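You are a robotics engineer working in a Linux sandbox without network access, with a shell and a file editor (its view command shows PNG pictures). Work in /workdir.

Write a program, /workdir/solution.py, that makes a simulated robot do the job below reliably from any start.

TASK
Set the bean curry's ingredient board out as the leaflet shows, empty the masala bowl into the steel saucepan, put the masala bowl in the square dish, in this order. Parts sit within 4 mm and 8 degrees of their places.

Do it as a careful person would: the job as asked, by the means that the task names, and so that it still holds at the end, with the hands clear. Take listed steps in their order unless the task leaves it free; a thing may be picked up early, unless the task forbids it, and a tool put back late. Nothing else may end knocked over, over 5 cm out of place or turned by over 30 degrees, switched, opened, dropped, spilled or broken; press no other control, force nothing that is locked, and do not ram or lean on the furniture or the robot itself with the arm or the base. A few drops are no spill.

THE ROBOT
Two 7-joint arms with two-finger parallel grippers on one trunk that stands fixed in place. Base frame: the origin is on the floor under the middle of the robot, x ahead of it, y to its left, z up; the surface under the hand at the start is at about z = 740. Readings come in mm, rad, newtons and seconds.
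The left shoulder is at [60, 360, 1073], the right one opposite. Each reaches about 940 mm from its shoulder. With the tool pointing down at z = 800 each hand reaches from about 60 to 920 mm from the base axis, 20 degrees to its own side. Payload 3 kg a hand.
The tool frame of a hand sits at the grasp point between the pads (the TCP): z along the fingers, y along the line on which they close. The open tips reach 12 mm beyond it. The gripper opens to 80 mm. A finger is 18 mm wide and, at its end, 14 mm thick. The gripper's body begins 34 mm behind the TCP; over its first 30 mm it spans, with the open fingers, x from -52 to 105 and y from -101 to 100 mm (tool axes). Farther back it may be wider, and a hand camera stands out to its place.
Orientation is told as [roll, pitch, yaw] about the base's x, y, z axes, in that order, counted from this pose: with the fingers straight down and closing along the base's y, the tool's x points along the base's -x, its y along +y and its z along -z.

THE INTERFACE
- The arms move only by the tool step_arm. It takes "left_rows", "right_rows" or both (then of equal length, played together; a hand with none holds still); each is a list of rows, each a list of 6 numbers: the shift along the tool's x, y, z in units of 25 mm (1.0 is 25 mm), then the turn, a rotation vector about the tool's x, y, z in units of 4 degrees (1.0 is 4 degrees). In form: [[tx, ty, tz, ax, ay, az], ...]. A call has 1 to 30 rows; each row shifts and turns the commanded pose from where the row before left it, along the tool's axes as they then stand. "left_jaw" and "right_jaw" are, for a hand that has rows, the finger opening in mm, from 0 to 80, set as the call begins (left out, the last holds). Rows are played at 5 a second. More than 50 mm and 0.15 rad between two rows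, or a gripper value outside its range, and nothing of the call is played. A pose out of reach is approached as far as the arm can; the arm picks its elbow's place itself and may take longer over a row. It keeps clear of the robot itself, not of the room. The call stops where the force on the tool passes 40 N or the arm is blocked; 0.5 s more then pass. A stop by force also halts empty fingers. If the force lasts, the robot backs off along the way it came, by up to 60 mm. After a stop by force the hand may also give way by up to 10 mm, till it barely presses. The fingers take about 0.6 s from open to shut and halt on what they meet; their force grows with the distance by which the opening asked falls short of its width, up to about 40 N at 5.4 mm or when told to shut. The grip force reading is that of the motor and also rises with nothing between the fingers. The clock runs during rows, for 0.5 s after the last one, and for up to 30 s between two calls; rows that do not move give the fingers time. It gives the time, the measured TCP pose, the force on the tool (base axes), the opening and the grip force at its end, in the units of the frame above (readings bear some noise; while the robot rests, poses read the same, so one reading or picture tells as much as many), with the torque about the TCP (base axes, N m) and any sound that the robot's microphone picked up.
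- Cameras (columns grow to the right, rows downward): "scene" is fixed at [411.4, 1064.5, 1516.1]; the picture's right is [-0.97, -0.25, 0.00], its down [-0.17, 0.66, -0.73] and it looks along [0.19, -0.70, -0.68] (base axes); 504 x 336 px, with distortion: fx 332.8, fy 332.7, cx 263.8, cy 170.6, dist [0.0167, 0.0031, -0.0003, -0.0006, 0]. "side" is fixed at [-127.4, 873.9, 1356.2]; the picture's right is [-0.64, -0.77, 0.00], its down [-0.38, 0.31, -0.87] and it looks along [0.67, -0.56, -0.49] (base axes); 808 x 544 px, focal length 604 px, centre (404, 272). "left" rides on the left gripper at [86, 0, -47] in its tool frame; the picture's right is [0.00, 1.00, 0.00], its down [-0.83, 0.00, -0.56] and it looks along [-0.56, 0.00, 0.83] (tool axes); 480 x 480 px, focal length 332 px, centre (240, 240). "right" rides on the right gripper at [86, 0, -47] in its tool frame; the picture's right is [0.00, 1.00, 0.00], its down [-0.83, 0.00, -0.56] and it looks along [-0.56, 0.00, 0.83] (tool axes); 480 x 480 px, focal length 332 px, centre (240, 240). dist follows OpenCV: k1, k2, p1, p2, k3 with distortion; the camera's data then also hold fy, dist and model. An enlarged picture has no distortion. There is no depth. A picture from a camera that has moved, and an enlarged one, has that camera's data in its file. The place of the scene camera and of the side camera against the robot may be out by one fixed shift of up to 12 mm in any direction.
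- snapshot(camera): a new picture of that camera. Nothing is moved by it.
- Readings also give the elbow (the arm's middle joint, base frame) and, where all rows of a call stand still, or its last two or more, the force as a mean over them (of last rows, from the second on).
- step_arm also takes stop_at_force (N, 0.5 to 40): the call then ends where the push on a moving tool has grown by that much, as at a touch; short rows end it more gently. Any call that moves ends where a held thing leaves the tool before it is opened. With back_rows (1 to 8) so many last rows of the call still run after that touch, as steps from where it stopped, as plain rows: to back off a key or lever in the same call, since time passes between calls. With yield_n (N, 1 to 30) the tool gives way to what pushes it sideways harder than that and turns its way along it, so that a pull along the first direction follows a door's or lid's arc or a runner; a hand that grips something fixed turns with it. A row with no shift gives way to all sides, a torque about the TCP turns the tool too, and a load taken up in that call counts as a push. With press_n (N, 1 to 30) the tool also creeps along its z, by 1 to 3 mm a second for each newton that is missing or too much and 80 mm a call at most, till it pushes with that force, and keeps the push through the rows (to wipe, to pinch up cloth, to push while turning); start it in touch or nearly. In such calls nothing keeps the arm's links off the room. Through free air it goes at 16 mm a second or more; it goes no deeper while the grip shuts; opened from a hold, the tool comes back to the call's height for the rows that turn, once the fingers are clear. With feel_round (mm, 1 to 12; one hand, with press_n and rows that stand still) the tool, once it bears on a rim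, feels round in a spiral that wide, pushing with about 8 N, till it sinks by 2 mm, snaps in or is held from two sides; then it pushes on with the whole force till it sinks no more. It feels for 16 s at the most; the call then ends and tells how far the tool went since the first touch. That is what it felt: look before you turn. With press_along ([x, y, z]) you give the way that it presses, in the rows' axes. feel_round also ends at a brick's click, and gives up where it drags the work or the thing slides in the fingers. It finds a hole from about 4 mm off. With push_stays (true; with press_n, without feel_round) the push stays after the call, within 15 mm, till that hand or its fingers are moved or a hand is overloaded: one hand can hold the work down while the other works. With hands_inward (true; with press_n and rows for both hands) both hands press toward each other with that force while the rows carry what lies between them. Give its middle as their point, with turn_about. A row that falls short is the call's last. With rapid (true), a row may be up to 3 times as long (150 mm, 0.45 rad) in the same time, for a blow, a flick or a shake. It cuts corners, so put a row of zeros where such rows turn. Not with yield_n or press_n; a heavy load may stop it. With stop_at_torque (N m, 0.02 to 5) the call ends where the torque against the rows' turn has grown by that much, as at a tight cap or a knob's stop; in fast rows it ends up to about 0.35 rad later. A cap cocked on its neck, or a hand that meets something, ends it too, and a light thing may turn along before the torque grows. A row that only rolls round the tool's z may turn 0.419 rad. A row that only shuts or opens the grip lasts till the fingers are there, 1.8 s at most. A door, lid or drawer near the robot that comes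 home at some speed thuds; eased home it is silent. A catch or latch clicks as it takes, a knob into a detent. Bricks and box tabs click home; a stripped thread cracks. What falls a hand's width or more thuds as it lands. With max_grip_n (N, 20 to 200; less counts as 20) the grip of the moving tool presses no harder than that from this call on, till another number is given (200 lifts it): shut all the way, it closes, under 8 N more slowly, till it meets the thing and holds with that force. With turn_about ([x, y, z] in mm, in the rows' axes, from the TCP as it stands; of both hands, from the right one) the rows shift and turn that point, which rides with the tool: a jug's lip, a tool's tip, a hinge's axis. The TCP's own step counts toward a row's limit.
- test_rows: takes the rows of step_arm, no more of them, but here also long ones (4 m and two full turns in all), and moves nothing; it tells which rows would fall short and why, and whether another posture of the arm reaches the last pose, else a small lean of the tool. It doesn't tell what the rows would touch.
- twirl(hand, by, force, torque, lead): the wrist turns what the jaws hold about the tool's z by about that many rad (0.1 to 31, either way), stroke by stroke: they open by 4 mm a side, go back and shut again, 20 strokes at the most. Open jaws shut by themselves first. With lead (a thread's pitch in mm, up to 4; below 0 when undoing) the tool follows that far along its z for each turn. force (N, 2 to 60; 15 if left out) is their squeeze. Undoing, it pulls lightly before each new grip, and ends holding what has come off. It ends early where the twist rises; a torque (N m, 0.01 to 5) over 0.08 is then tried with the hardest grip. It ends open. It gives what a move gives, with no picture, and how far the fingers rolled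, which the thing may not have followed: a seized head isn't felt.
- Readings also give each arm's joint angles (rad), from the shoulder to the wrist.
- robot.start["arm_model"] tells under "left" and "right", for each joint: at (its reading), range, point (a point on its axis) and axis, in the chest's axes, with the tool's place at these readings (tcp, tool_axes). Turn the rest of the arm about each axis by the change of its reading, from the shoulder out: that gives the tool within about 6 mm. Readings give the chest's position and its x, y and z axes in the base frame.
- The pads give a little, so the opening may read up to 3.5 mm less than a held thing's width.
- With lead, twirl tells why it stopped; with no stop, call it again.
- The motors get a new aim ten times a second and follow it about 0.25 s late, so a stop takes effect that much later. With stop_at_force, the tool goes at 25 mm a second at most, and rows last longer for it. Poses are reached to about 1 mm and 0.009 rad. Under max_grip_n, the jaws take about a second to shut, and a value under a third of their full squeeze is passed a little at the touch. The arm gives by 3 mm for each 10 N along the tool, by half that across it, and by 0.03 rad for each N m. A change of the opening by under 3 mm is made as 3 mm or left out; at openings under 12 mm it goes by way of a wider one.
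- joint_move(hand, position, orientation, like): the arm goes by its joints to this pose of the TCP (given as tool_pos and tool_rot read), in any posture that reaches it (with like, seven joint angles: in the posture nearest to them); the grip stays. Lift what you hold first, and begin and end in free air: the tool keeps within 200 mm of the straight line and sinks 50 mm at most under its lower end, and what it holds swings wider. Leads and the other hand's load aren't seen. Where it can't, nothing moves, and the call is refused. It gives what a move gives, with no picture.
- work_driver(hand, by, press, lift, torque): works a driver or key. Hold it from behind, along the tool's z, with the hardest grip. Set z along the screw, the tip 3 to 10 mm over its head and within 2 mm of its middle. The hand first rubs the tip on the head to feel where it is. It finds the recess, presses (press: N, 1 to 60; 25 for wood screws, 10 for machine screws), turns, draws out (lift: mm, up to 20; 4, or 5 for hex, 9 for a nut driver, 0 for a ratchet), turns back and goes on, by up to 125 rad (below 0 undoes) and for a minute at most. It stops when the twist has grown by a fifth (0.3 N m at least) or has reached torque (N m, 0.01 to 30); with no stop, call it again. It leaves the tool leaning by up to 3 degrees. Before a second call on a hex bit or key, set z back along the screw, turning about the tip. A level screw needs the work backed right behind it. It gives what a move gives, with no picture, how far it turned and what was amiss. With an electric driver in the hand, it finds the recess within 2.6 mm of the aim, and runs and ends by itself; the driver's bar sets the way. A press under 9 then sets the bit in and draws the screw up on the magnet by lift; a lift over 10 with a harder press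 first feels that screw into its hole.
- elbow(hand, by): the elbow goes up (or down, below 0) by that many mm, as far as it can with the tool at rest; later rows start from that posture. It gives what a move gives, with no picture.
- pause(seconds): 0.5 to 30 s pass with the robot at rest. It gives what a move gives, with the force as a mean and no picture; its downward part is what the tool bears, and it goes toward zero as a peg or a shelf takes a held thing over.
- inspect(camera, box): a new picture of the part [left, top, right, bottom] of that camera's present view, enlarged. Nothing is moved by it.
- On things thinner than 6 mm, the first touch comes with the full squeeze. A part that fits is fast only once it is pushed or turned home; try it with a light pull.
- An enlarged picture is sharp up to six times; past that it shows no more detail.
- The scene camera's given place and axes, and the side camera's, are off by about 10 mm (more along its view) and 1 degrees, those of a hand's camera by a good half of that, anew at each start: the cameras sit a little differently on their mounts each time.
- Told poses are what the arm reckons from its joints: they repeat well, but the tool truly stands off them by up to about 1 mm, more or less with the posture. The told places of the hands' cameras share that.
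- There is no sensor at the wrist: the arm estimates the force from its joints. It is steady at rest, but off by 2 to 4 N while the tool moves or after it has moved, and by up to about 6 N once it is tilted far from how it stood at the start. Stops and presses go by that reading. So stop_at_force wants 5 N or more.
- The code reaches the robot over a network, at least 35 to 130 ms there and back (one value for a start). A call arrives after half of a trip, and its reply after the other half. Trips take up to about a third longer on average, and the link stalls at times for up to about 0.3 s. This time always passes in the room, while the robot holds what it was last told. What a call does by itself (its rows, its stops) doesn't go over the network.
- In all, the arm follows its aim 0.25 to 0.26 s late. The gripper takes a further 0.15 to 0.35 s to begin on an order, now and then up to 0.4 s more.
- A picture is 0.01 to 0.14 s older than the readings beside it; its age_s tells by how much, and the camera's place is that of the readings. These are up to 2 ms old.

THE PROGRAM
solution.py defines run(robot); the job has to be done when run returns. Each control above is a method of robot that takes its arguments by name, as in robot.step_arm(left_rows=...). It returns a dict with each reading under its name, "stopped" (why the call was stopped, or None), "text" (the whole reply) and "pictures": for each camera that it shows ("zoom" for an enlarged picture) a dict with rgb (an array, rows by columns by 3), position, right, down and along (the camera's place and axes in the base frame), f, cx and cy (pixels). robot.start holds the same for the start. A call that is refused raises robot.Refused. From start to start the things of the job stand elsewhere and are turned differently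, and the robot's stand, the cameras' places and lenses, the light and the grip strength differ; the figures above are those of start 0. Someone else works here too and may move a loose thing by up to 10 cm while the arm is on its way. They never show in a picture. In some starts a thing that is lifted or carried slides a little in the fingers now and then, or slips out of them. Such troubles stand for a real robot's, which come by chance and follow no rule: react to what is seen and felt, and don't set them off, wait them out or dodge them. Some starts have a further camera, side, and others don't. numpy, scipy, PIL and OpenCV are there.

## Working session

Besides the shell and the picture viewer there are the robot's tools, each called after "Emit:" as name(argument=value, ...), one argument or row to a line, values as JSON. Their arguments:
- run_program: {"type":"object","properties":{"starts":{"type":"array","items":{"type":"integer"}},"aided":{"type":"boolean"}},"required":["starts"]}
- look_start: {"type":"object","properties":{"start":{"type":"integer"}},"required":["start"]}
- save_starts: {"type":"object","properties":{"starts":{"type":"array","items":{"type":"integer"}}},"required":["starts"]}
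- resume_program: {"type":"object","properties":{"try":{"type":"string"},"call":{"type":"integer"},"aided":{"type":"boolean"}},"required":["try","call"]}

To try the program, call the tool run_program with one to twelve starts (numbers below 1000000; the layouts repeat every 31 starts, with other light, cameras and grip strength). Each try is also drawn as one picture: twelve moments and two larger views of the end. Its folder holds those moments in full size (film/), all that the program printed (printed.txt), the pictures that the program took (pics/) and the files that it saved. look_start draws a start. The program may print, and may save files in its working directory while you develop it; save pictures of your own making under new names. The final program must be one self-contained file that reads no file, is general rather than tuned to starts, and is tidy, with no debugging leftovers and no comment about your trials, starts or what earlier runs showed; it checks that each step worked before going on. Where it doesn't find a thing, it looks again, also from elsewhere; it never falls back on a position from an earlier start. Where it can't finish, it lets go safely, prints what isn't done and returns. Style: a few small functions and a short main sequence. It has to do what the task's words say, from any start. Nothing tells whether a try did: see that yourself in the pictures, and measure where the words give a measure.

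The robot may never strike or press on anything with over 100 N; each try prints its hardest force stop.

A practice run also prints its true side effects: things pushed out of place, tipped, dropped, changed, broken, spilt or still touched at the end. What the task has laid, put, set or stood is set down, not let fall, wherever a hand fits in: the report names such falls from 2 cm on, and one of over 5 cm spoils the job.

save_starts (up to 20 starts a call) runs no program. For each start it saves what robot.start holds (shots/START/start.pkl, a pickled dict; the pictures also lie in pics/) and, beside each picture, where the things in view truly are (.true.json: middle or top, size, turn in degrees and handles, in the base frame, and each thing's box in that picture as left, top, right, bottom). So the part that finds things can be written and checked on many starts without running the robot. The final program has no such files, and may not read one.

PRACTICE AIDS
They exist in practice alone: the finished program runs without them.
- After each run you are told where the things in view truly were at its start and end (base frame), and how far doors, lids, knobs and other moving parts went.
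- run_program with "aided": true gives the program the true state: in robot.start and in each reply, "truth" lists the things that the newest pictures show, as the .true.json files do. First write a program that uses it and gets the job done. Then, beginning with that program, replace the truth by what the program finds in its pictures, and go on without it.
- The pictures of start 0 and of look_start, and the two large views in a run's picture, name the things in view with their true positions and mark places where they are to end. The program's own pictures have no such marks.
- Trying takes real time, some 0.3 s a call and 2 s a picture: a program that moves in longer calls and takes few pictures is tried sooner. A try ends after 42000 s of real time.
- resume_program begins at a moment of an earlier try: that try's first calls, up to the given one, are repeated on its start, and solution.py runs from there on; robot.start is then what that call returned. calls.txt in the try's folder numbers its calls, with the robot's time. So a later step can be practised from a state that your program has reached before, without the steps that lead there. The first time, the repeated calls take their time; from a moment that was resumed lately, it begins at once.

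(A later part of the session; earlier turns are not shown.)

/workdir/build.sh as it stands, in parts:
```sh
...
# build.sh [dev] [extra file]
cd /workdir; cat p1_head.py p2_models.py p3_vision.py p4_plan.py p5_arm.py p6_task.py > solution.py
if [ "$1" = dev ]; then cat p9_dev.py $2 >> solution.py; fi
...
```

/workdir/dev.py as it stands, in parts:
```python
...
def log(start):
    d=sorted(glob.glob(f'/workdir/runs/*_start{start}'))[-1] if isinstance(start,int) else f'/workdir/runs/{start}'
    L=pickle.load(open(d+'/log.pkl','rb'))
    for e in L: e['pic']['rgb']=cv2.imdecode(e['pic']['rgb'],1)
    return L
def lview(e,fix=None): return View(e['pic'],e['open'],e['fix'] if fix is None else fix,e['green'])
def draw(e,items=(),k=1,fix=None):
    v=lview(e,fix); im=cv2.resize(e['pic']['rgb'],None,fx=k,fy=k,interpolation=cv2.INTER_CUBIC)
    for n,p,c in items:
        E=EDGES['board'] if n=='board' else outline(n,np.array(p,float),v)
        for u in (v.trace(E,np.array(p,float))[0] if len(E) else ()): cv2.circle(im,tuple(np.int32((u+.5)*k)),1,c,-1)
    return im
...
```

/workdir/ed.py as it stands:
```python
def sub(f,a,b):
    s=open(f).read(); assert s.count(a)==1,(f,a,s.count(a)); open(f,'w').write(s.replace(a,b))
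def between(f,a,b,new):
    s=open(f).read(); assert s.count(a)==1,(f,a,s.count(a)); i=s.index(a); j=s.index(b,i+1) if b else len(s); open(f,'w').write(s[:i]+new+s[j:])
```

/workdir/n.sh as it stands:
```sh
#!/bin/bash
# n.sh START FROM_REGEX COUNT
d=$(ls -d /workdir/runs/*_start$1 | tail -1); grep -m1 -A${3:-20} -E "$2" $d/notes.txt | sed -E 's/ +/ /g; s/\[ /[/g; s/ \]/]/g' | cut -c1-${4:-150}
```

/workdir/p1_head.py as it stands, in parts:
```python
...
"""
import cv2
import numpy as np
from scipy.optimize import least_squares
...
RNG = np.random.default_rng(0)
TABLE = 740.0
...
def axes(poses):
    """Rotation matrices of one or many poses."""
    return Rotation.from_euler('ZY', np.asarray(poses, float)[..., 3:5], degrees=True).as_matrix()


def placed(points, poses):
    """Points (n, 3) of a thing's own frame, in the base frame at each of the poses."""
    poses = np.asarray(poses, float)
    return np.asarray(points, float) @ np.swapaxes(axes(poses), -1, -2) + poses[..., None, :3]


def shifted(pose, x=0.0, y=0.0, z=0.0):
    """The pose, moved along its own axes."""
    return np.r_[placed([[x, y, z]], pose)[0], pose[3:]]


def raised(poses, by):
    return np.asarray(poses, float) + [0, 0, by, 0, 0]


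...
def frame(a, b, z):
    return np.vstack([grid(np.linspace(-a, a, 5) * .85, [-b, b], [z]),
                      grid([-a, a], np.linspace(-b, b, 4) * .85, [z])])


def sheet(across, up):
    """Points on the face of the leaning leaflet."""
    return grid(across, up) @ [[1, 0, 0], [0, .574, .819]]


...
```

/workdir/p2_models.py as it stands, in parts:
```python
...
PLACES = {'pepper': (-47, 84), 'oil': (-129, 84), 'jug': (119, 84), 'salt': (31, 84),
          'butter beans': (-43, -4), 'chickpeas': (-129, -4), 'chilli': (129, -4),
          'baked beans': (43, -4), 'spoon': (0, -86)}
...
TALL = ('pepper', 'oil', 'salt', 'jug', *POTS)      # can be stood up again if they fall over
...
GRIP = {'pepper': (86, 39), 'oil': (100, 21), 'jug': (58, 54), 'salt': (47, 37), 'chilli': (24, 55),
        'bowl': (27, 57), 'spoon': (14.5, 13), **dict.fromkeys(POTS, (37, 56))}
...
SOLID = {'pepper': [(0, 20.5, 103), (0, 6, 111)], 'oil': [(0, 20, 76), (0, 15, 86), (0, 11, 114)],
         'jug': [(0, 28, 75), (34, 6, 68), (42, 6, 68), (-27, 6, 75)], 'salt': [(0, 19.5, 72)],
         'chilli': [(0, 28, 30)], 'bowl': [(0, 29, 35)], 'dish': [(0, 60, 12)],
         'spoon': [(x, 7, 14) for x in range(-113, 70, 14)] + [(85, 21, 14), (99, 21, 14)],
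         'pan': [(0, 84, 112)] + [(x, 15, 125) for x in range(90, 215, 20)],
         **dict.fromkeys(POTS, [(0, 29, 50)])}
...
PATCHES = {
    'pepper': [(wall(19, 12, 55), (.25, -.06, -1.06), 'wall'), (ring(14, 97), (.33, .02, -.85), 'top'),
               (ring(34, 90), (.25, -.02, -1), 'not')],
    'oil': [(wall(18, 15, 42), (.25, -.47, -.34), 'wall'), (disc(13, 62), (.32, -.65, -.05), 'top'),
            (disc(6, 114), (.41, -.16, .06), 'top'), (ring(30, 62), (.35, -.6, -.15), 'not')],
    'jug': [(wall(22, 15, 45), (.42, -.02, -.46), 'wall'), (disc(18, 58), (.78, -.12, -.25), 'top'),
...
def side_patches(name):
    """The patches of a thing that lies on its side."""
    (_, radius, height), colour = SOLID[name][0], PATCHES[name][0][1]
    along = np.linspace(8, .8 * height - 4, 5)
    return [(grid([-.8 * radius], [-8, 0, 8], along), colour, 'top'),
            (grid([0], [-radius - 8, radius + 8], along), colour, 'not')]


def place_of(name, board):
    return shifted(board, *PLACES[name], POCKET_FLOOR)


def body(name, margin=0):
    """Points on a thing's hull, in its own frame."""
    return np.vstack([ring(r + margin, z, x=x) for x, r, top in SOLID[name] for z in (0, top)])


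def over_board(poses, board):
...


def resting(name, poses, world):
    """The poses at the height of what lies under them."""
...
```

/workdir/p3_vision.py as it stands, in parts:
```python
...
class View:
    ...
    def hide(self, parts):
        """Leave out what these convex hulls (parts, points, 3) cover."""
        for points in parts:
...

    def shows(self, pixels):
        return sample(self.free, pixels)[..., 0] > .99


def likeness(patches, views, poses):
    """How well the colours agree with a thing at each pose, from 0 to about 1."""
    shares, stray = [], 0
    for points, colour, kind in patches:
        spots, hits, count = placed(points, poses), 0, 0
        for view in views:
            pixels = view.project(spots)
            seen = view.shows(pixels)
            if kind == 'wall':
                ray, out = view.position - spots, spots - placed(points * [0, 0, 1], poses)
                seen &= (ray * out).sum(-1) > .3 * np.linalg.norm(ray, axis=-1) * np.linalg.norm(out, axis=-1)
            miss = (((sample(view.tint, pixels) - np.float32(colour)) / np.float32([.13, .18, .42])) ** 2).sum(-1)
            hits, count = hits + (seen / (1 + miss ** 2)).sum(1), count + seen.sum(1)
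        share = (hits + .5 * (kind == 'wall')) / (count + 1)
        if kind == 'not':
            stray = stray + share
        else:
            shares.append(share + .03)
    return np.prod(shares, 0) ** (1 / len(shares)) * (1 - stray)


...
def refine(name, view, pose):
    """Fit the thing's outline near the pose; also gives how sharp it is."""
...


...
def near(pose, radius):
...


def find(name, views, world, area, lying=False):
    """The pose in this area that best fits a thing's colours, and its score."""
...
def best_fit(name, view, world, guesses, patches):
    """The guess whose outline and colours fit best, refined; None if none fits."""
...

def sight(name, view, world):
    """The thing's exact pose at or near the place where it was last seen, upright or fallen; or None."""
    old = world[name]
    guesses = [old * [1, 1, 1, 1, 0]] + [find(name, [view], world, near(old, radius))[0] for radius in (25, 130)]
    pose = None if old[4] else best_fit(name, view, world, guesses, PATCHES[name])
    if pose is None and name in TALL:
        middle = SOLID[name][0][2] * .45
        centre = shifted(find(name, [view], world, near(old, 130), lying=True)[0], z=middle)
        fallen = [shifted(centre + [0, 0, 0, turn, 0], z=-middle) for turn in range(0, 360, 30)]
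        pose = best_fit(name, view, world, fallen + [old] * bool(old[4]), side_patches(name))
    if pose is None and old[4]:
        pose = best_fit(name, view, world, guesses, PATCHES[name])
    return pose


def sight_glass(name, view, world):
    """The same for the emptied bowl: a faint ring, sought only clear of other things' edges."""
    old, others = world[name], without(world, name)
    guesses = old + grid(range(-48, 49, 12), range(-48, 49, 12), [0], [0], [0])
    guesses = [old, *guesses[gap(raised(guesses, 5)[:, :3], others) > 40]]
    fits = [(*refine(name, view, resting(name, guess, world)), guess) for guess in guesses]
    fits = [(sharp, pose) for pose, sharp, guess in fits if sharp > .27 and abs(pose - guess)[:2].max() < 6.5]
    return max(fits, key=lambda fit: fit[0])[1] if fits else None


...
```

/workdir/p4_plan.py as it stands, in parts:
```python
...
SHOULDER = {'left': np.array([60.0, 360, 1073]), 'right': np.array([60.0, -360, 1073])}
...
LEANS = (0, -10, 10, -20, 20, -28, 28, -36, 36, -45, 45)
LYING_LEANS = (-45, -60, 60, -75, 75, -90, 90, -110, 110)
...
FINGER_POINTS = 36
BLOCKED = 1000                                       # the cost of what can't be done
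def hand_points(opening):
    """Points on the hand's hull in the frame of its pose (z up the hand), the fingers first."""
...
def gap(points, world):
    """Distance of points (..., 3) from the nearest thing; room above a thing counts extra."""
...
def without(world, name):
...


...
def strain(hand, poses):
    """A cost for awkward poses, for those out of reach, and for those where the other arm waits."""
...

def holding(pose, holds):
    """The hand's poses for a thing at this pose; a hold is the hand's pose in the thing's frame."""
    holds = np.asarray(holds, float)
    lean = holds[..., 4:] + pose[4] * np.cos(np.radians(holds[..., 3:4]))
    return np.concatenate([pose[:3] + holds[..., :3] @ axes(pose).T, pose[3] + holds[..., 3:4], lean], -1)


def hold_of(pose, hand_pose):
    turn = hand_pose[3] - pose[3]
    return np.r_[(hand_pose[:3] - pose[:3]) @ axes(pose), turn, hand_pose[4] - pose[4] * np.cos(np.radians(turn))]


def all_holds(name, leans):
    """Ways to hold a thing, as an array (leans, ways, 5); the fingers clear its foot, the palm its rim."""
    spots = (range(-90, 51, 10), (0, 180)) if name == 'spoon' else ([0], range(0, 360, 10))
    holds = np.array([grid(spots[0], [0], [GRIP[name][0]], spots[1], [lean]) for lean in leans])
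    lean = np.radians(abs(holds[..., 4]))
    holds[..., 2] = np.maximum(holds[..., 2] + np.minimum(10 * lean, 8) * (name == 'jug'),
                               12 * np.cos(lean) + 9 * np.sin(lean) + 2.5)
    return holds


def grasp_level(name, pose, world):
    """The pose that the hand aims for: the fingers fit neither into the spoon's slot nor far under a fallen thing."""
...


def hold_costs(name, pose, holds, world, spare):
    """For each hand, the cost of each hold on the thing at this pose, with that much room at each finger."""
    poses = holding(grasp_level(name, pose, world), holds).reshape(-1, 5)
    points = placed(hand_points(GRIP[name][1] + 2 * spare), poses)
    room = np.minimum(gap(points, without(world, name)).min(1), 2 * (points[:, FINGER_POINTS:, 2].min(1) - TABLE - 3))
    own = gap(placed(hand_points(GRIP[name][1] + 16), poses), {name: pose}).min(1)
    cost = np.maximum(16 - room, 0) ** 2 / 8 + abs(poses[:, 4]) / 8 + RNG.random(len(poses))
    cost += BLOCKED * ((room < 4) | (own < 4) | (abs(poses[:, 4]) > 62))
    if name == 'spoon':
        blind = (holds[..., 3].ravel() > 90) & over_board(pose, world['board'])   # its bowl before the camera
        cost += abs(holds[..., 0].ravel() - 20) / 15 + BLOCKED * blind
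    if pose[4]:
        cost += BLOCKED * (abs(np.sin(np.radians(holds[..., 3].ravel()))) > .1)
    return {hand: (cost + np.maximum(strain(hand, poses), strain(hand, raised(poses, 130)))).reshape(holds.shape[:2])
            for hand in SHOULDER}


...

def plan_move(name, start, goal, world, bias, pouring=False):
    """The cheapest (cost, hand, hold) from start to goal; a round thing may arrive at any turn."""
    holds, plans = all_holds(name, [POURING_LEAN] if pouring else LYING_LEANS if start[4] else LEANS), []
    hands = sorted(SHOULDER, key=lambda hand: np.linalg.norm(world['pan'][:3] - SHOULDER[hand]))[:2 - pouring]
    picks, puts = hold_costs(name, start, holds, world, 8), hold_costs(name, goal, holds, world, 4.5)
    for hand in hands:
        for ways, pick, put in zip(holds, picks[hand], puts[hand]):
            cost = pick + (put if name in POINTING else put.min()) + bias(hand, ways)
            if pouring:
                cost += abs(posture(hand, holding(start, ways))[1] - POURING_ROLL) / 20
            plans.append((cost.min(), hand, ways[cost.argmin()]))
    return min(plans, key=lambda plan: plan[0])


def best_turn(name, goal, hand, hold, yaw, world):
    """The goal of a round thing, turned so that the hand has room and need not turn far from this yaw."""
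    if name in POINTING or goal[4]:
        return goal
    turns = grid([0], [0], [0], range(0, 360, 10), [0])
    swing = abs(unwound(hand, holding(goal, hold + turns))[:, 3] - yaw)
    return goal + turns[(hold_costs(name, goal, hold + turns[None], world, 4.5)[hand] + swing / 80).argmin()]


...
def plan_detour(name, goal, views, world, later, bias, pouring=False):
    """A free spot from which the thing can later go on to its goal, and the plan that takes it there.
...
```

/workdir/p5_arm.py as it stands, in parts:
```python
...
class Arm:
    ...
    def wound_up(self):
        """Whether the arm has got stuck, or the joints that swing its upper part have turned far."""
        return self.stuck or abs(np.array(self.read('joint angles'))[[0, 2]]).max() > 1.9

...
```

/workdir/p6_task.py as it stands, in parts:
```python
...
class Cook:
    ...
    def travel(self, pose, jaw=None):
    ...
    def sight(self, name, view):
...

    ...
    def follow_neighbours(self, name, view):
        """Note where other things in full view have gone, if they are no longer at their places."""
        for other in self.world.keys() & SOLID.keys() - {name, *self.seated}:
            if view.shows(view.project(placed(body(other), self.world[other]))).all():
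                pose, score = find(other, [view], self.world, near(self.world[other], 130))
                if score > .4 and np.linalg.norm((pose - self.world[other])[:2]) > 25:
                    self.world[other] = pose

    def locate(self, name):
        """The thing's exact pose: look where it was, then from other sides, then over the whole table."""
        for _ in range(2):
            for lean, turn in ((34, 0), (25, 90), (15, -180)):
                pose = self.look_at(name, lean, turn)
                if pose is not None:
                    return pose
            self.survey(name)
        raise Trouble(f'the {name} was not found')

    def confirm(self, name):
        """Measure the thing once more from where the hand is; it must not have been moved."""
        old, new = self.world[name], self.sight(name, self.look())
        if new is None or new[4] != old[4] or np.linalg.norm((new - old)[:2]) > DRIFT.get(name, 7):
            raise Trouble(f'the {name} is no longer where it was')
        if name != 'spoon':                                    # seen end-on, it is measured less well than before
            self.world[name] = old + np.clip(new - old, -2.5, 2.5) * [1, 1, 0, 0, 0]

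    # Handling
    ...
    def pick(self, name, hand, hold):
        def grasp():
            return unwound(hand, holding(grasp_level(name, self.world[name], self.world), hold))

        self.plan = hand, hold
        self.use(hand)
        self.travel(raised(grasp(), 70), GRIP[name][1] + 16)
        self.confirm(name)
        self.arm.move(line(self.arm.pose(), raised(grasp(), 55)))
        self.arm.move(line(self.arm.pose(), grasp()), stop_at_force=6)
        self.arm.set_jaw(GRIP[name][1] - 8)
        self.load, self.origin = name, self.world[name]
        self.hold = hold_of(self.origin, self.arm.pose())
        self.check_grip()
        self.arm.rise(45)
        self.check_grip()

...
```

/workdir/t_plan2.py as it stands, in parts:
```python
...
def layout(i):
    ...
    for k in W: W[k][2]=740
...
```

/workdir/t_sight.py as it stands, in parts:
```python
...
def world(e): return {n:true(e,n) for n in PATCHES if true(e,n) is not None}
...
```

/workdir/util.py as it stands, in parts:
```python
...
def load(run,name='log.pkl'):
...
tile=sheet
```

```bash
cd /workdir && cat > ev.sh <<'E'
#!/bin/bash
# ev.sh RUN : troubles and worst end errors of each start
for d in /workdir/runs/$1_*; do echo "== ${d##*start}"; grep -E "^[0-9.]+ (follow|reaches)|FORCE|feel_round" $d/notes.txt | sed -E 's/ +/ /g; s/\[ /[/g; s/ \]/]/g; s/hand out of reach, approached as far as the arm can//; s/; the commanded pose is now the measured one//' | cut -c1-${2:-210} | head -5
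grep END $d/notes.txt | python3 -c "
import sys,re,numpy as np
for l in sys.stdin:
    v={n:eval(a) for n,a in re.findall(r'(\w+) ?(\[[^\]]*,[^\]]*\])',l)}; print('END',{n:a for n,a in v.items() if np.hypot(*a[:2])>2.2 or abs(a[3])>3 or n=='spoon'}, l[l.index('bowl'):].strip())"; done
E
chmod +x ev.sh; ./ev.sh 017; ./n.sh 107 "sight .* baked" 30 130
```

```text
== 104
END {'jug': [2.2, -2.1, 789.0, -1.0], 'spoon': [-3.0, -0.2, 758.0, -1.0]} bowl [-1. -2.] 761.0
== 105
END {'oil': [1.4, -1.8, 808.0, -0.0], 'spoon': [0.4, 0.7, 758.0, 0.0]} bowl [ 1. -1.] 761.0
== 106
568.0 follow [443.1 -252.2 845.7 -59.8 -35.3] [457.2 -251.9 913.3 -51.2 -35.5] out of reach ['right : row 3 (row 3: joint 5, 6 at its end (1 is at the shoulder); short by 4.0 mm and 0.052 rad)']
568.8 follow [457.2 -251.9 933.3 -51.2 -35.5] [456.3 -252.5 915.8 -51.1 -35.5] out of reach ['right : row 1 (row 1: joint 5, 6 at its end (1 is at the shoulder); short by 7.0 mm and 0.017 rad)']
END {'spoon': [-0.6, 0.6, 758.0, 0.0]} bowl [1. 0.] 761.0
== 107
447.1 follow [622.5 76.6 867.8 29.3 -27.8] [854.6 210.2 903.2 -49.9 -28.] stopped in row 4 (left hand): the held thing left the tool []
END {'baked': [-46.8, 224.0, 767.0, 0.0], 'spoon': [-224.9, 76.1, 747.0, 91.0]} bowl [ 76. 156.] 757.0
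== 119
END {'spoon': [-0.0, 0.0, 758.0, 0.0]} bowl [ 1. -1.] 761.0
== 123
END {'spoon': [1.0, -1.0, 758.0, 0.0]} bowl [0. 3.] 761.0
== 96
352.2 reaches left [421.9 492.8 809. -129.9 -10.1] [529.8 -119.4 855. -30.2 -9.9] [73. -51. -107. 147. -65. 52. -108.]
361.1 follow [529.8 -119.4 855. -30.2 -9.9] [526.8 -113.3 953. -31.3 -9.7] out of reach ['left : row 7 (row 7: joint 1 at its end (1 is at the shoulder); short by 6.0 mm and 0.017 rad)']
END {'spoon': [1.0, -0.0, 758.0, 0.0]} bowl [0. 0.] 761.0
== 99
END {'spoon': [2.0, -0.0, 758.0, 0.0]} bowl [1. 1.] 761.0
420.8 sight 54 baked beans [838.3 138.8 740. 0. 0.] d [-0.5 0.7] ERR [-1.7 0.8 -0.]
425.3 sight 55 baked beans [855.7 211.6 740. 0. 0.] d [17.4 72.8] ERR [-1.3 0.6 -0.]
425.3 pick TROUBLE the baked beans is no longer where it was
429.5 sight 56 baked beans [855.4 211.4 740. 0. 0.] d [17. 72.6] ERR [-1.6 0.4 -0.]
433.0 sight 57 baked beans [855.2 211.8 740. 0. 0.] d [-0.1 0.5] ERR [-1.8 0.8 -0.]
439.3 sight 58 baked beans [855.4 209.8 740. 0. 0.] d [0.1 -2.1] ERR [-1.6 -1.2 -0.]
445.9 pick baked beans left [0. 0. 37. 310. -28.] [0.2 0.6 36.8 -50. -27.8] 55.9 29.7
447.1 follow [622.5 76.6 867.8 29.3 -27.8] [854.6 210.2 903.2 -49.9 -28.] stopped in row 4 (left hand): the held thing left the to
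457.0 sight 59 baked beans [753.4 275.5 787. 474.5 90.] d [-101. 66.] ERR [-96.6 155.5 0.]
463.1 sight 60 baked beans None d None
470.4 sight 61 baked beans None d None
534.2 sight 70 baked beans None d None
538.1 sight 71 baked beans None d None
542.0 sight 72 baked beans None d None
608.6 sight 81 baked beans None d None
612.4 sight 82 baked beans None d None
616.3 sight 83 baked beans None d None
675.8 sight 92 baked beans None d None
693.5 sight 93 baked beans None d None
713.1 sight 94 baked beans None d None
780.2 sight 103 baked beans None d None
784.2 sight 104 baked beans [858.9 175.4 769. 351.7 90.] d [-60.8 84.2] ERR [8.9 55.4 -0.]
788.9 sight 105 baked beans [846.6 172.2 769. 359.8 90.] d [-12.3 -3.2] ERR [-3.4 52.2 -0.]
788.9 plan_detour TROUBLE no way to bring the baked beans to its place
817.8 sight 106 baked beans [845.5 172.4 769. 360.6 90.] d [-1.1 0.2] ERR [-4.5 52.4 -0.]
817.8 plan_detour TROUBLE no way to bring the baked beans to its place
843.9 END pepper[-0.5, -0.8, 806.0, -0.0] oil[0.5, -0.2, 808.0, -0.0] jug[0.5, 1.3, 789.0, 0.0] salt[-0.4, -1.5, 787.0, -0.0] butt
```

```bash
cd /workdir && cat > t1.py <<'E'
from dev import *
L=log(107); ims=[]
for i in (58,59,60,61,104,105):
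    e=L[i]; ims.append(e['pic']['rgb']); print(i,e['t'],e['truth']['baked beans'])
tile(ims,3,'a')
E
python3 t1.py; ./n.sh 105 "sight .* spoon" 22 130; ./n.sh 104 "sight .* spoon" 9 130
```

```text
58 439.3 [857. 211. 765.  19.   0.]
59 457.0 [850. 120. 767.   8.  85.]
60 463.1 [850. 120. 767.   8.  85.]
61 470.4 [850. 120. 767.   8.  85.]
104 784.2 [850. 120. 767.   8.  85.]
105 788.9 [850. 120. 767.   8.  85.]
472.5 sight 61 spoon None d None
478.1 sight 62 spoon None d None
486.2 sight 63 spoon None d None
547.6 sight 72 spoon [623.7 238.8 740. -0.3 0.] d [-7.3 0.3] ERR [-2.3 0.8 -0.3]
565.7 sight 73 spoon [625.8 236.9 740. -0.1 0.] d [2.1 -1.9] ERR [-0.2 -1.1 -0.1]
572.5 pick spoon left [-40. 0. 14.5 0. 0.] [-40. -0.8 14.5 0.1 0.1] 12.7 33.6
578.6 fit_board 74 [638.8 9. -94.7] 1.0 ERR [-0.2 -1. 0.3]
581.2 fit_board 75 [638.7 9. -94.8] 0.96 ERR [-0.3 -1. 0.2]
584.2 lower -0.4
605.3 sight 76 spoon [551.5 12.9 751. -94.4 0.] d [-1.6 -3.3] ERR [-0.5 -0.1 0.6]
605.3 fit_board 76 [638.6 9. -94.8] 0.98 ERR [-0.4 -1. 0.2]
605.3 is_set spoon [-1.4 -3.3 0. 0.5]
609.8 sight 77 spoon [551.2 12.6 751. -94.5 0.] d [-0.3 -0.3] ERR [-0.8 -0.4 0.5]
609.8 fit_board 77 [638.6 8.8 -94.9] 1.0 ERR [-0.4 -1.2 0.1]
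609.8 is_set spoon [-1.7 -3.4 0. 0.3]
609.8 plan_detour spoon [480. 220. 740. -94.9 0.]
616.6 sight 78 spoon [551.7 12.5 751. -94.6 0.] d [0.6 -0.1] ERR [-0.3 -0.5 0.4]
623.3 pick spoon left [20. 0. 14.5 0. 0.] [20.1 0.1 21.2 -0.1 -0.1] 10.8 28.5
629.2 lower 0.4
636.1 sight 79 spoon [480.7 220.2 740. -95.4 0.] d [0.7 0.2] ERR [-0.3 -0.8 -0.4]
640.4 sight 80 spoon [481.1 220.3 740. -95.4 0.] d [0.4 0.2] ERR [0.1 -0.7 -0.4]
647.2 pick spoon left [20. 0. 14.5 0. 0.] [20.3 0.4 14.5 -0.3 -0.1] 11.5 33.8
651.7 fit_board 81 [638.7 8.7 -94.8] 0.98 ERR [-0.3 -1.3 0.2]
455.3 sight 58 spoon None d None
472.2 sight 59 spoon [624.7 238. 740. -1.6 0.] d [21.6 93.5] ERR [-1.3 0. -1.6]
492.2 sight 60 spoon [627. 237.5 740. 359.7 0.] d [2.4 -0.5] ERR [1. -0.5 -0.3]
509.2 sight 61 spoon [625.8 237.6 740. 359.6 0.] d [-1.2 0.1] ERR [-0.2 -0.4 -0.4]
516.1 pick spoon left [-80. 0. 14.5 0. 0.] [-80.1 -0.2 14.9 -359.9 0.] 12.8 21.3
522.2 fit_board 62 [599.2 18.5 -92.8] 0.96 ERR [0.2 -0.5 -0.8]
524.8 fit_board 63 [599.2 18.5 -92.7] 0.95 ERR [0.2 -0.5 -0.7]
528.1 lower 0.2
535.5 sight 64 spoon [513. 25.1 751. -92.3 0.] d [-0.3 2.5] ERR [0. 0.1 0.7]
535.5 fit_board 64 [599.4 18.2 -92.8] 0.98 ERR [0.4 -0.8 -0.8]
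```

View /workdir/v/a.png

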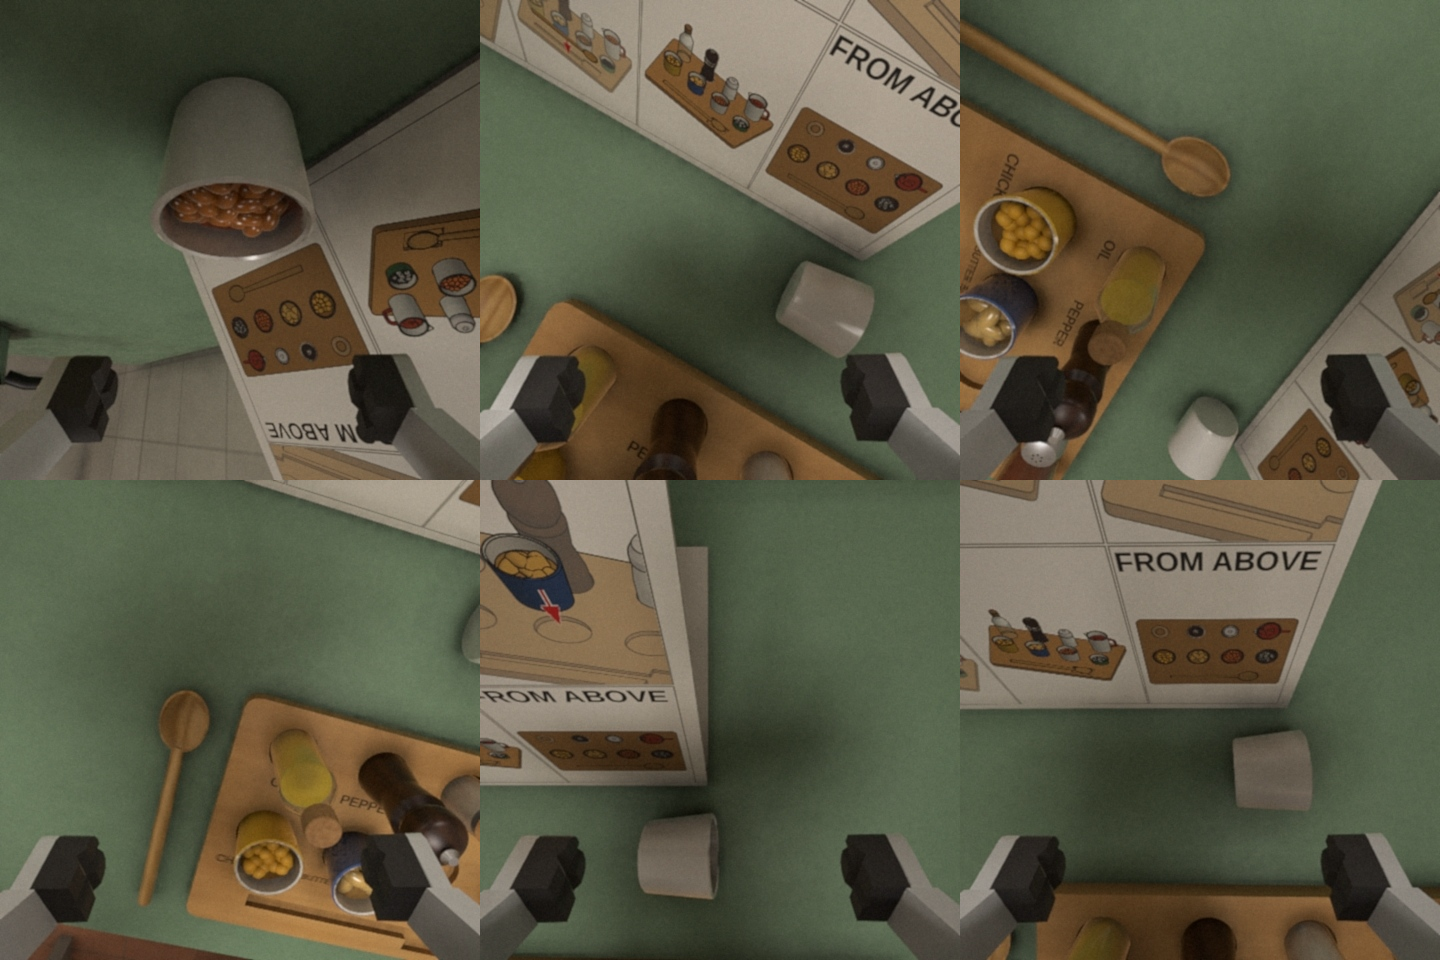

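```bash
cd /workdir
./n.sh 106 "^568.0" 14 130; cat > t1.py <<'E'
from dev import *
for s in (104,105):
    L=log(s); last=None
    for i,e in enumerate(L):
        p=e['world'].get('spoon')
        if p is not None and (last is None or abs(p-last).max()>.5): print(s,i,p); last=p
L=log(105); ims=[]
for i in (61,62,63):
    e=L[i]; v=lview(e); ims.append(draw(e,[('spoon',e['world']['spoon'],(255,0,0))])); print([ (refine('spoon',v,g)) for g in [find('spoon',[v],e['world'],near(e['world']['spoon'],r))[0] for r in (25,130)]])
tile(ims,3,'a')
Q=[]
for d in sorted(glob.glob('runs/01[57]_*')):
    q=np.array([abs(np.array(e['q'])[[0,2]]).max() for e in pickle.load(open(d+'/log.pkl','rb')) if e['tag']=='look']); Q.append([(q>t).sum() for t in (1.4,1.6,1.9)])
print(np.array(Q).T)
E
python3 t1.py
```

```text
568.0 follow [443.1 -252.2 845.7 -59.8 -35.3] [457.2 -251.9 913.3 -51.2 -35.5] out of reach ['right hand out of reach, approached 
568.8 follow [457.2 -251.9 933.3 -51.2 -35.5] [456.3 -252.5 915.8 -51.1 -35.5] out of reach ['right hand out of reach, approached 
581.5 lower -0.5
595.3 unwind [-5.7 -36.7 -10.9 140.9 -6.9 75.8 -13.]
603.0 sight_glass 72 [373.3 -141.8 740. 0. 0.] (array([-70. , 110.3]), np.float64(1.05)) ERR [0.3 2.2 0.]
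607.6 sight 73 dish [443. -251.9 740. -13.1 0.] d [-0.3 0.2] ERR [0. 2.1 0.]
613.9 sight_glass 74 [371.8 -143.5 740. 0. 0.] (array([-71.3, 108.4]), np.float64(0.35)) ERR [-1.2 0.5 0.]
621.7 pick bowl right [0. 0. 27. 20. 0.] [0.4 -0.3 27.2 19.8 -0.2] 57.4 20.1
625.5 sight 75 dish [443. -253.5 740. -13.3 0.] d [-0.1 -1.6] ERR [-0. 0.5 0.]
630.1 lower -0.3
636.9 sight_glass 76 [446. -252.9 744. 10. 0.] (array([3.1, 0.6]), np.float64(0.41)) ERR [2. 1.1 0.]
642.2 END pepper[0.4, 1.3, 806.0, -0.0] oil[-0.9, 1.0, 808.0, -0.0] jug[1.2, -0.2, 789.0, 0.0] salt[-0.3, 1.0, 787.0, -0.0] butter
104 16 [631.68 236.   740.     0.19   0.  ]
104 49 [603.07 144.52 758.   150.46   0.  ]
104 60 [624.68 238.03 740.    -1.55   0.  ]
104 61 [627.03 237.5  740.   359.65   0.  ]
104 64 [513.29  22.59 751.   -92.74   0.  ]
104 65 [513.02  25.06 751.   -92.34   0.  ]
105 16 [630.63 238.56 740.   358.99   0.  ]
105 39 [530.67  86.21 758.    77.28   0.  ]
105 72 [630.97 238.5  740.    -1.     0.  ]
105 73 [623.7  238.83 740.    -0.26   0.  ]
105 76 [553.01  16.18 751.   -94.77   0.  ]
105 77 [551.45  12.91 751.   -94.36   0.  ]
105 79 [480.   220.   740.   -94.86   0.  ]
105 80 [480.73 220.16 740.   -95.39   0.  ]
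105 83 [552.82  15.88 751.   -94.75   0.  ]
105 84 [552.51  16.36 751.   -94.21   0.  ]
[(array([649.29, 179.94, 758.  , 174.98,   0.  ]), np.float64(0.5025528735096622)), (array([810.86, 176.05, 740.  , 186.84,   0.  ]), np.float64(0.44759009747942935))]
[(array([647.27, 173.4 , 758.  , 181.02,   0.  ]), np.float64(0.42584575211831993)), (array([647.23, 173.37, 758.  , 180.99,   0.  ]), np.float64(0.4263802665913707))]
[(array([644.91, 179.56, 758.  , 173.92,   0.  ]), np.float64(0.4904509789139276)), (array([664.99,   6.21, 758.  ,  83.35,   0.  ]), np.float64(0.4558220794767481))]
[[3 0 1 0 0 6 0 3 1 7 0 0 1 3 6 0]
 [3 0 1 0 0 6 0 3 0 7 0 0 1 3 3 0]
 [3 0 1 0 0 1 0 2 0 5 0 0 0 1 0 0]]
```

View /workdir/v/a.png

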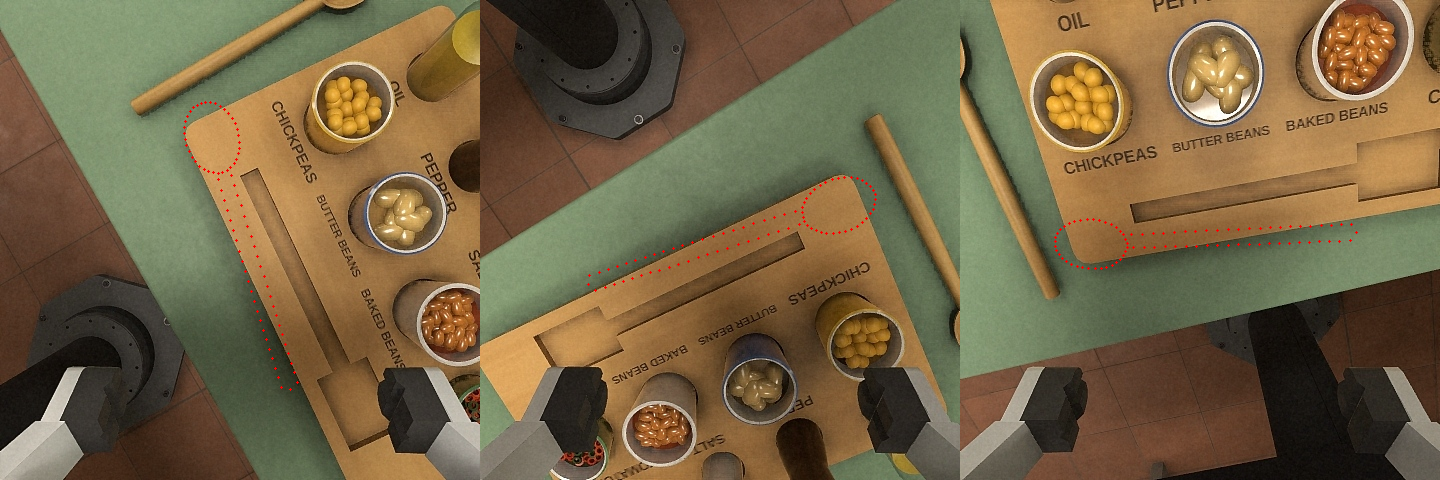

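```bash
cd /workdir && cat > e1.py <<'E'
from ed import *
f='p6_task.py'
between(f,"                pose, score = find(other, [view]","    def locate(",'''                if find(other, [view], self.world, near(self.world[other], 20))[1] < .2:
                    pose = self.sight(other, view)
                    self.world[other] = self.world[other] if pose is None else pose

''')
sub(f,"""        if name != 'spoon':                                    # seen end-on, it is measured less well than before
            self.world[name] = old + np.clip(new - old, -2.5, 2.5) * [1, 1, 0, 0, 0]
""","""        trust = .5 if name == 'spoon' else 1                   # the spoon is now seen end-on
        self.world[name] = old + np.clip(trust * (new - old), -2.5, 2.5) * [1, 1, 0, 0, 0]
""")
sub('p5_arm.py',".max() > 1.9",".max() > 1.6")
E
python3 e1.py
cat > t_plan3.py <<'E'
from t_plan2 import *
import sys
G=sys.modules['dev'].__dict__
rng=np.random.default_rng(1); t=time.time(); res={}
for i in range(31):
    W=layout(i); lf=W['leaflet']
    G['likeness']=lambda pa,v,p:(p[:,0]>W['board'][0]-130)&(p[:,1]<W['board'][1]+480)&(p[:,1]>W['board'][1]-560)
    for n in PLACES:
        goal=place_of(n,W['board'])
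        if n in TALL and rng.random()<.45:
            for _ in range(50):
                a=rng.uniform(0,360); p=W[n]+np.r_[rng.normal(0,25,2),0,0,0]; p[3:]=a,90; p=resting(n,p,W)
                if gap(placed(body(n),p),without(W,n)).min()>2: break
            V={**W,n:p}
            try: r='up' if not plan_detour(n,goal,[],V,V,lambda k,w:0)[0][4] else 'two'
            except Trouble:
                r='FAIL'; H=all_holds(n,LYING_LEANS); c=hold_costs(n,p,H,V,8); c2=hold_costs(n,p,H,{'board':W['board']},8)
                print(i,n,p.round(),round(min(x.min() for x in c.values())),round(min(x.min() for x in c2.values())))
            res[r]=res.get(r,0)+1
        W[n]=goal
print(res,time.time()-t)
E
timeout 570 python3 t_plan3.py
```

```text
(no output)
```

```bash
cd /workdir && cat > t_plan3.py <<'E'
from t_plan2 import *
import sys
rng=np.random.default_rng(1); t=time.time(); res={}
for i in range(31):
    W=layout(i)
    for n in PLACES:
        goal=place_of(n,W['board'])
        if n in TALL:
            for _ in range(50):
                a=rng.uniform(0,360); p=W[n]+np.r_[rng.normal(0,25,2),0,0,0]; p[3:]=a,90; p=resting(n,p,W)
                if gap(placed(body(n),p),without(W,n)).min()>2: break
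            V={**W,n:p}; H=all_holds(n,LYING_LEANS); c=hold_costs(n,p,H,V,8); c=np.minimum(*c.values()).min(1); c2=np.minimum(*hold_costs(n,p,H,{'board':W['board']},8).values()).min(1)
            r='up' if c[:3].min()<BLOCKED else 'two' if c.min()<BLOCKED else 'hemmed' if c2.min()<BLOCKED else 'reach'
            res.setdefault(n,{}); res[n][r]=res[n].get(r,0)+1
        W[n]=goal
for n in res: print(n,res[n])
print(time.time()-t)
E
timeout 570 python3 t_plan3.py
```

```text
pepper {'two': 8, 'up': 12, 'hemmed': 10, 'reach': 1}
oil {'two': 16, 'hemmed': 9, 'reach': 6}
jug {'up': 7, 'reach': 14, 'hemmed': 10}
salt {'two': 11, 'hemmed': 5, 'up': 12, 'reach': 3}
butter beans {'up': 25, 'reach': 2, 'two': 4}
chickpeas {'two': 6, 'up': 20, 'reach': 3, 'hemmed': 2}
baked beans {'up': 20, 'reach': 5, 'two': 3, 'hemmed': 3}
16.267882823944092
```

```bash
cd /workdir && cat > e1.py <<'E'
from ed import *
f='p4_plan.py'
between(f,"def holding(","def all_holds(",'''def holding(pose, holds):
    """The hand's poses for a thing at this pose; a hold is the hand's pose in the upright thing's frame.

    A lying thing that is taken at a slant is turned into line by the closing jaws.
    """
    holds = np.asarray(holds, float)
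    lean = holds[..., 4:] + pose[4] * np.sign(np.cos(np.radians(holds[..., 3:4])))
    return np.concatenate([pose[:3] + holds[..., :3] @ axes(pose).T, pose[3] + holds[..., 3:4], lean], -1)


def hold_of(pose, hand_pose):
    turn = hand_pose[3] - pose[3]
    lean = hand_pose[4] - pose[4] * np.sign(np.cos(np.radians(turn)))
    return np.r_[(hand_pose[:3] - pose[:3]) @ axes(pose), turn, lean]


def approach_opening(name, pose):
    return min(80, GRIP[name][1] + (34 if pose[4] else 16))


''')
between(f,"def hold_costs(","def plan_move(",'''def hold_costs(name, pose, holds, world, opening):
    """For each hand, the cost of each hold on the thing at this pose, with the jaws that far open."""
    poses = holding(grasp_level(name, pose, world), holds).reshape(-1, 5)
    points = placed(hand_points(opening), poses)
    room = np.minimum(gap(points, without(world, name)).min(1), 2 * (points[:, FINGER_POINTS:, 2].min(1) - TABLE - 3))
    own = gap(placed(hand_points(approach_opening(name, pose)), poses), {name: pose}).min(1)
    cost = np.maximum(16 - room, 0) ** 2 / 8 + abs(poses[:, 4]) / 8 + RNG.random(len(poses))
    cost += BLOCKED * ((room < 4) | (own < 4) | (abs(poses[:, 4]) > 62))
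    if name == 'spoon':
        blind = (holds[..., 3].ravel() > 90) & over_board(pose, world['board'])   # its bowl before the camera
        cost += abs(holds[..., 0].ravel() - 20) / 15 + BLOCKED * blind
    if pose[4]:
        slant = abs(np.sin(np.radians(holds[..., 3].ravel())))
        cost += 20 * slant + BLOCKED * (slant > .7)
    return {hand: (cost + np.maximum(strain(hand, poses), strain(hand, raised(poses, 130)))).reshape(holds.shape[:2])
            for hand in SHOULDER}


def pick_costs(name, pose, holds, world):
    return hold_costs(name, pose, holds, world, approach_opening(name, pose))


def put_costs(name, pose, holds, world):
    return hold_costs(name, pose, holds, world, GRIP[name][1] + 9)


def ease(name, world):
    """The cost of the easiest hold on the thing where it stands."""
    return min(costs.min() for costs in pick_costs(name, world[name], all_holds(name, LEANS), world).values())


''')
sub(f,"hold_costs(name, start, holds, world, 8), hold_costs(name, goal, holds, world, 4.5)","pick_costs(name, start, holds, world), put_costs(name, goal, holds, world)")
sub(f,"hold_costs(name, goal, hold + turns[None], world, 4.5)","put_costs(name, goal, hold + turns[None], world)")
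sub('p6_task.py',"self.travel(raised(grasp(), 70), GRIP[name][1] + 16)","self.travel(raised(grasp(), 70), approach_opening(name, self.world[name]))")
E
python3 e1.py; sed -i "s/hold_costs(n,p,H,V,8)/pick_costs(n,p,H,V)/; s/hold_costs(n,p,H,{'board':W\['board'\]},8)/pick_costs(n,p,H,{'board':W['board']})/" t_plan3.py; python3 t_plan3.py
```

```text
pepper {'two': 10, 'up': 17, 'hemmed': 3, 'reach': 1}
oil {'two': 15, 'up': 7, 'reach': 4, 'hemmed': 5}
jug {'up': 9, 'reach': 10, 'hemmed': 12}
salt {'up': 16, 'hemmed': 4, 'two': 9, 'reach': 2}
butter beans {'up': 27, 'reach': 2, 'two': 2}
chickpeas {'up': 22, 'two': 6, 'reach': 2, 'hemmed': 1}
baked beans {'up': 20, 'reach': 5, 'two': 4, 'hemmed': 2}
15.470551013946533
```

```bash
cd /workdir && cat > e1.py <<'E'
from ed import *
f='p3_vision.py'
between(f,"def sight(name","def sight_glass(",'''def sight(name, view, world):
    """The thing's exact pose at or near the place where it was last seen, upright or fallen; or None."""
    old = world[name]
    guesses = [old * [1, 1, 1, 1, 0]] + [find(name, [view], world, near(old, radius))[0] for radius in (25, 130)]
    pose = best_fit(name, view, world, guesses, PATCHES[name])
    if name in TALL and (pose is None or old[4]):
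        fallen = sight_fallen(name, view.without(without(world, name)), world)
        pose = pose if fallen is None else fallen
    return pose


def sight_fallen(name, view, world):
    old, middle = world[name], SOLID[name][0][2] * .45
    centre = shifted(find(name, [view], world, near(old, 160), lying=True)[0], z=middle)
    guesses = [shifted(centre + [0, 0, 0, turn, 0], z=-middle) for turn in range(0, 360, 30)]
    return best_fit(name, view, world, guesses + [old] * bool(old[4]), side_patches(name))


''')
sub(f,"    def shows(self, pixels):",'''    def without(self, things):
        """This view less what these things cover; the board stays."""
        view = copy.copy(self)
        view.free = self.free.copy()
        for name in things.keys() - {'board'}:
            view.hide(placed(body(name, 3), things[name]).reshape(-1, 16, 3))
        return view

    def shows(self, pixels):''')
sub('p1_head.py',"import cv2\n","import copy\n\nimport cv2\n")
sub('p2_models.py','''    """Points on a thing's hull, in its own frame."""
''','''    """Points on a thing's hull in its own frame, sixteen for each of its convex parts."""
    if name == 'leaflet':
        face = sheet([-215 - margin, 215 + margin], np.linspace(-margin, 330, 4))
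        return np.vstack([face, face * [1, 1, 0]])
''')
f='p6_task.py'
sub(f,"""        for view in views:
            for name in self.world.keys() & SOLID.keys() - {self.load}:
                view.hide(placed(body(name, 3), self.world[name]).reshape(-1, 16, 3))
""","""        views = [view.without(without(self.world, self.load)) for view in views]
""")
E
python3 e1.py; cat > t1.py <<'E'
from dev import *
import time
ims=[]
L=log(107); W0=dict(L[59]['world'])
for i in (59,60,104,105):
    e=L[i]; W={**e['world'],'baked beans':W0['baked beans']}; t=time.time(); p=sight('baked beans',lview(e),W); print(p,None if p is None else shifted(p,z=25),time.time()-t); ims.append(draw(e,[('baked beans',p,(255,0,0))] if p is not None else []))
L=log('013_start90'); k=[i for i,e in enumerate(L) if e['load']=='jug' or (i and 'jug' not in e['seated'] and 'oil' in e['seated'])]; print(k[:12])
W0=dict(L[k[0]]['world'])
for i in k[3:7]:
    e=L[i]; W={**e['world'],'jug':W0['jug']}; p=sight('jug',lview(e),W); print(i,p); ims.append(draw(e,[('jug',p,(255,0,0))] if p is not None else []))
tile(ims,4,'a')
E
python3 t1.py
```

```text
[757.69 275.83 787.   471.49  90.  ] [748.53 299.09 787.   471.49  90.  ] 0.6727874279022217
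None None 1.1478536128997803
[771.98 180.19 769.   406.8   90.  ] [789.09 198.41 769.   406.8   90.  ] 0.6642868518829346
None None 1.3378064632415771
[26, 27, 28, 29, 30, 31, 32, 33, 34, 35, 36, 37]
29 [815.54  -4.82 768.   506.85  90.  ]
30 [815.69  -4.78 768.   146.98  90.  ]
31 [815.76  -4.54 768.   146.93  90.  ]
32 [810.95   0.16 768.   145.42  90.  ]
```

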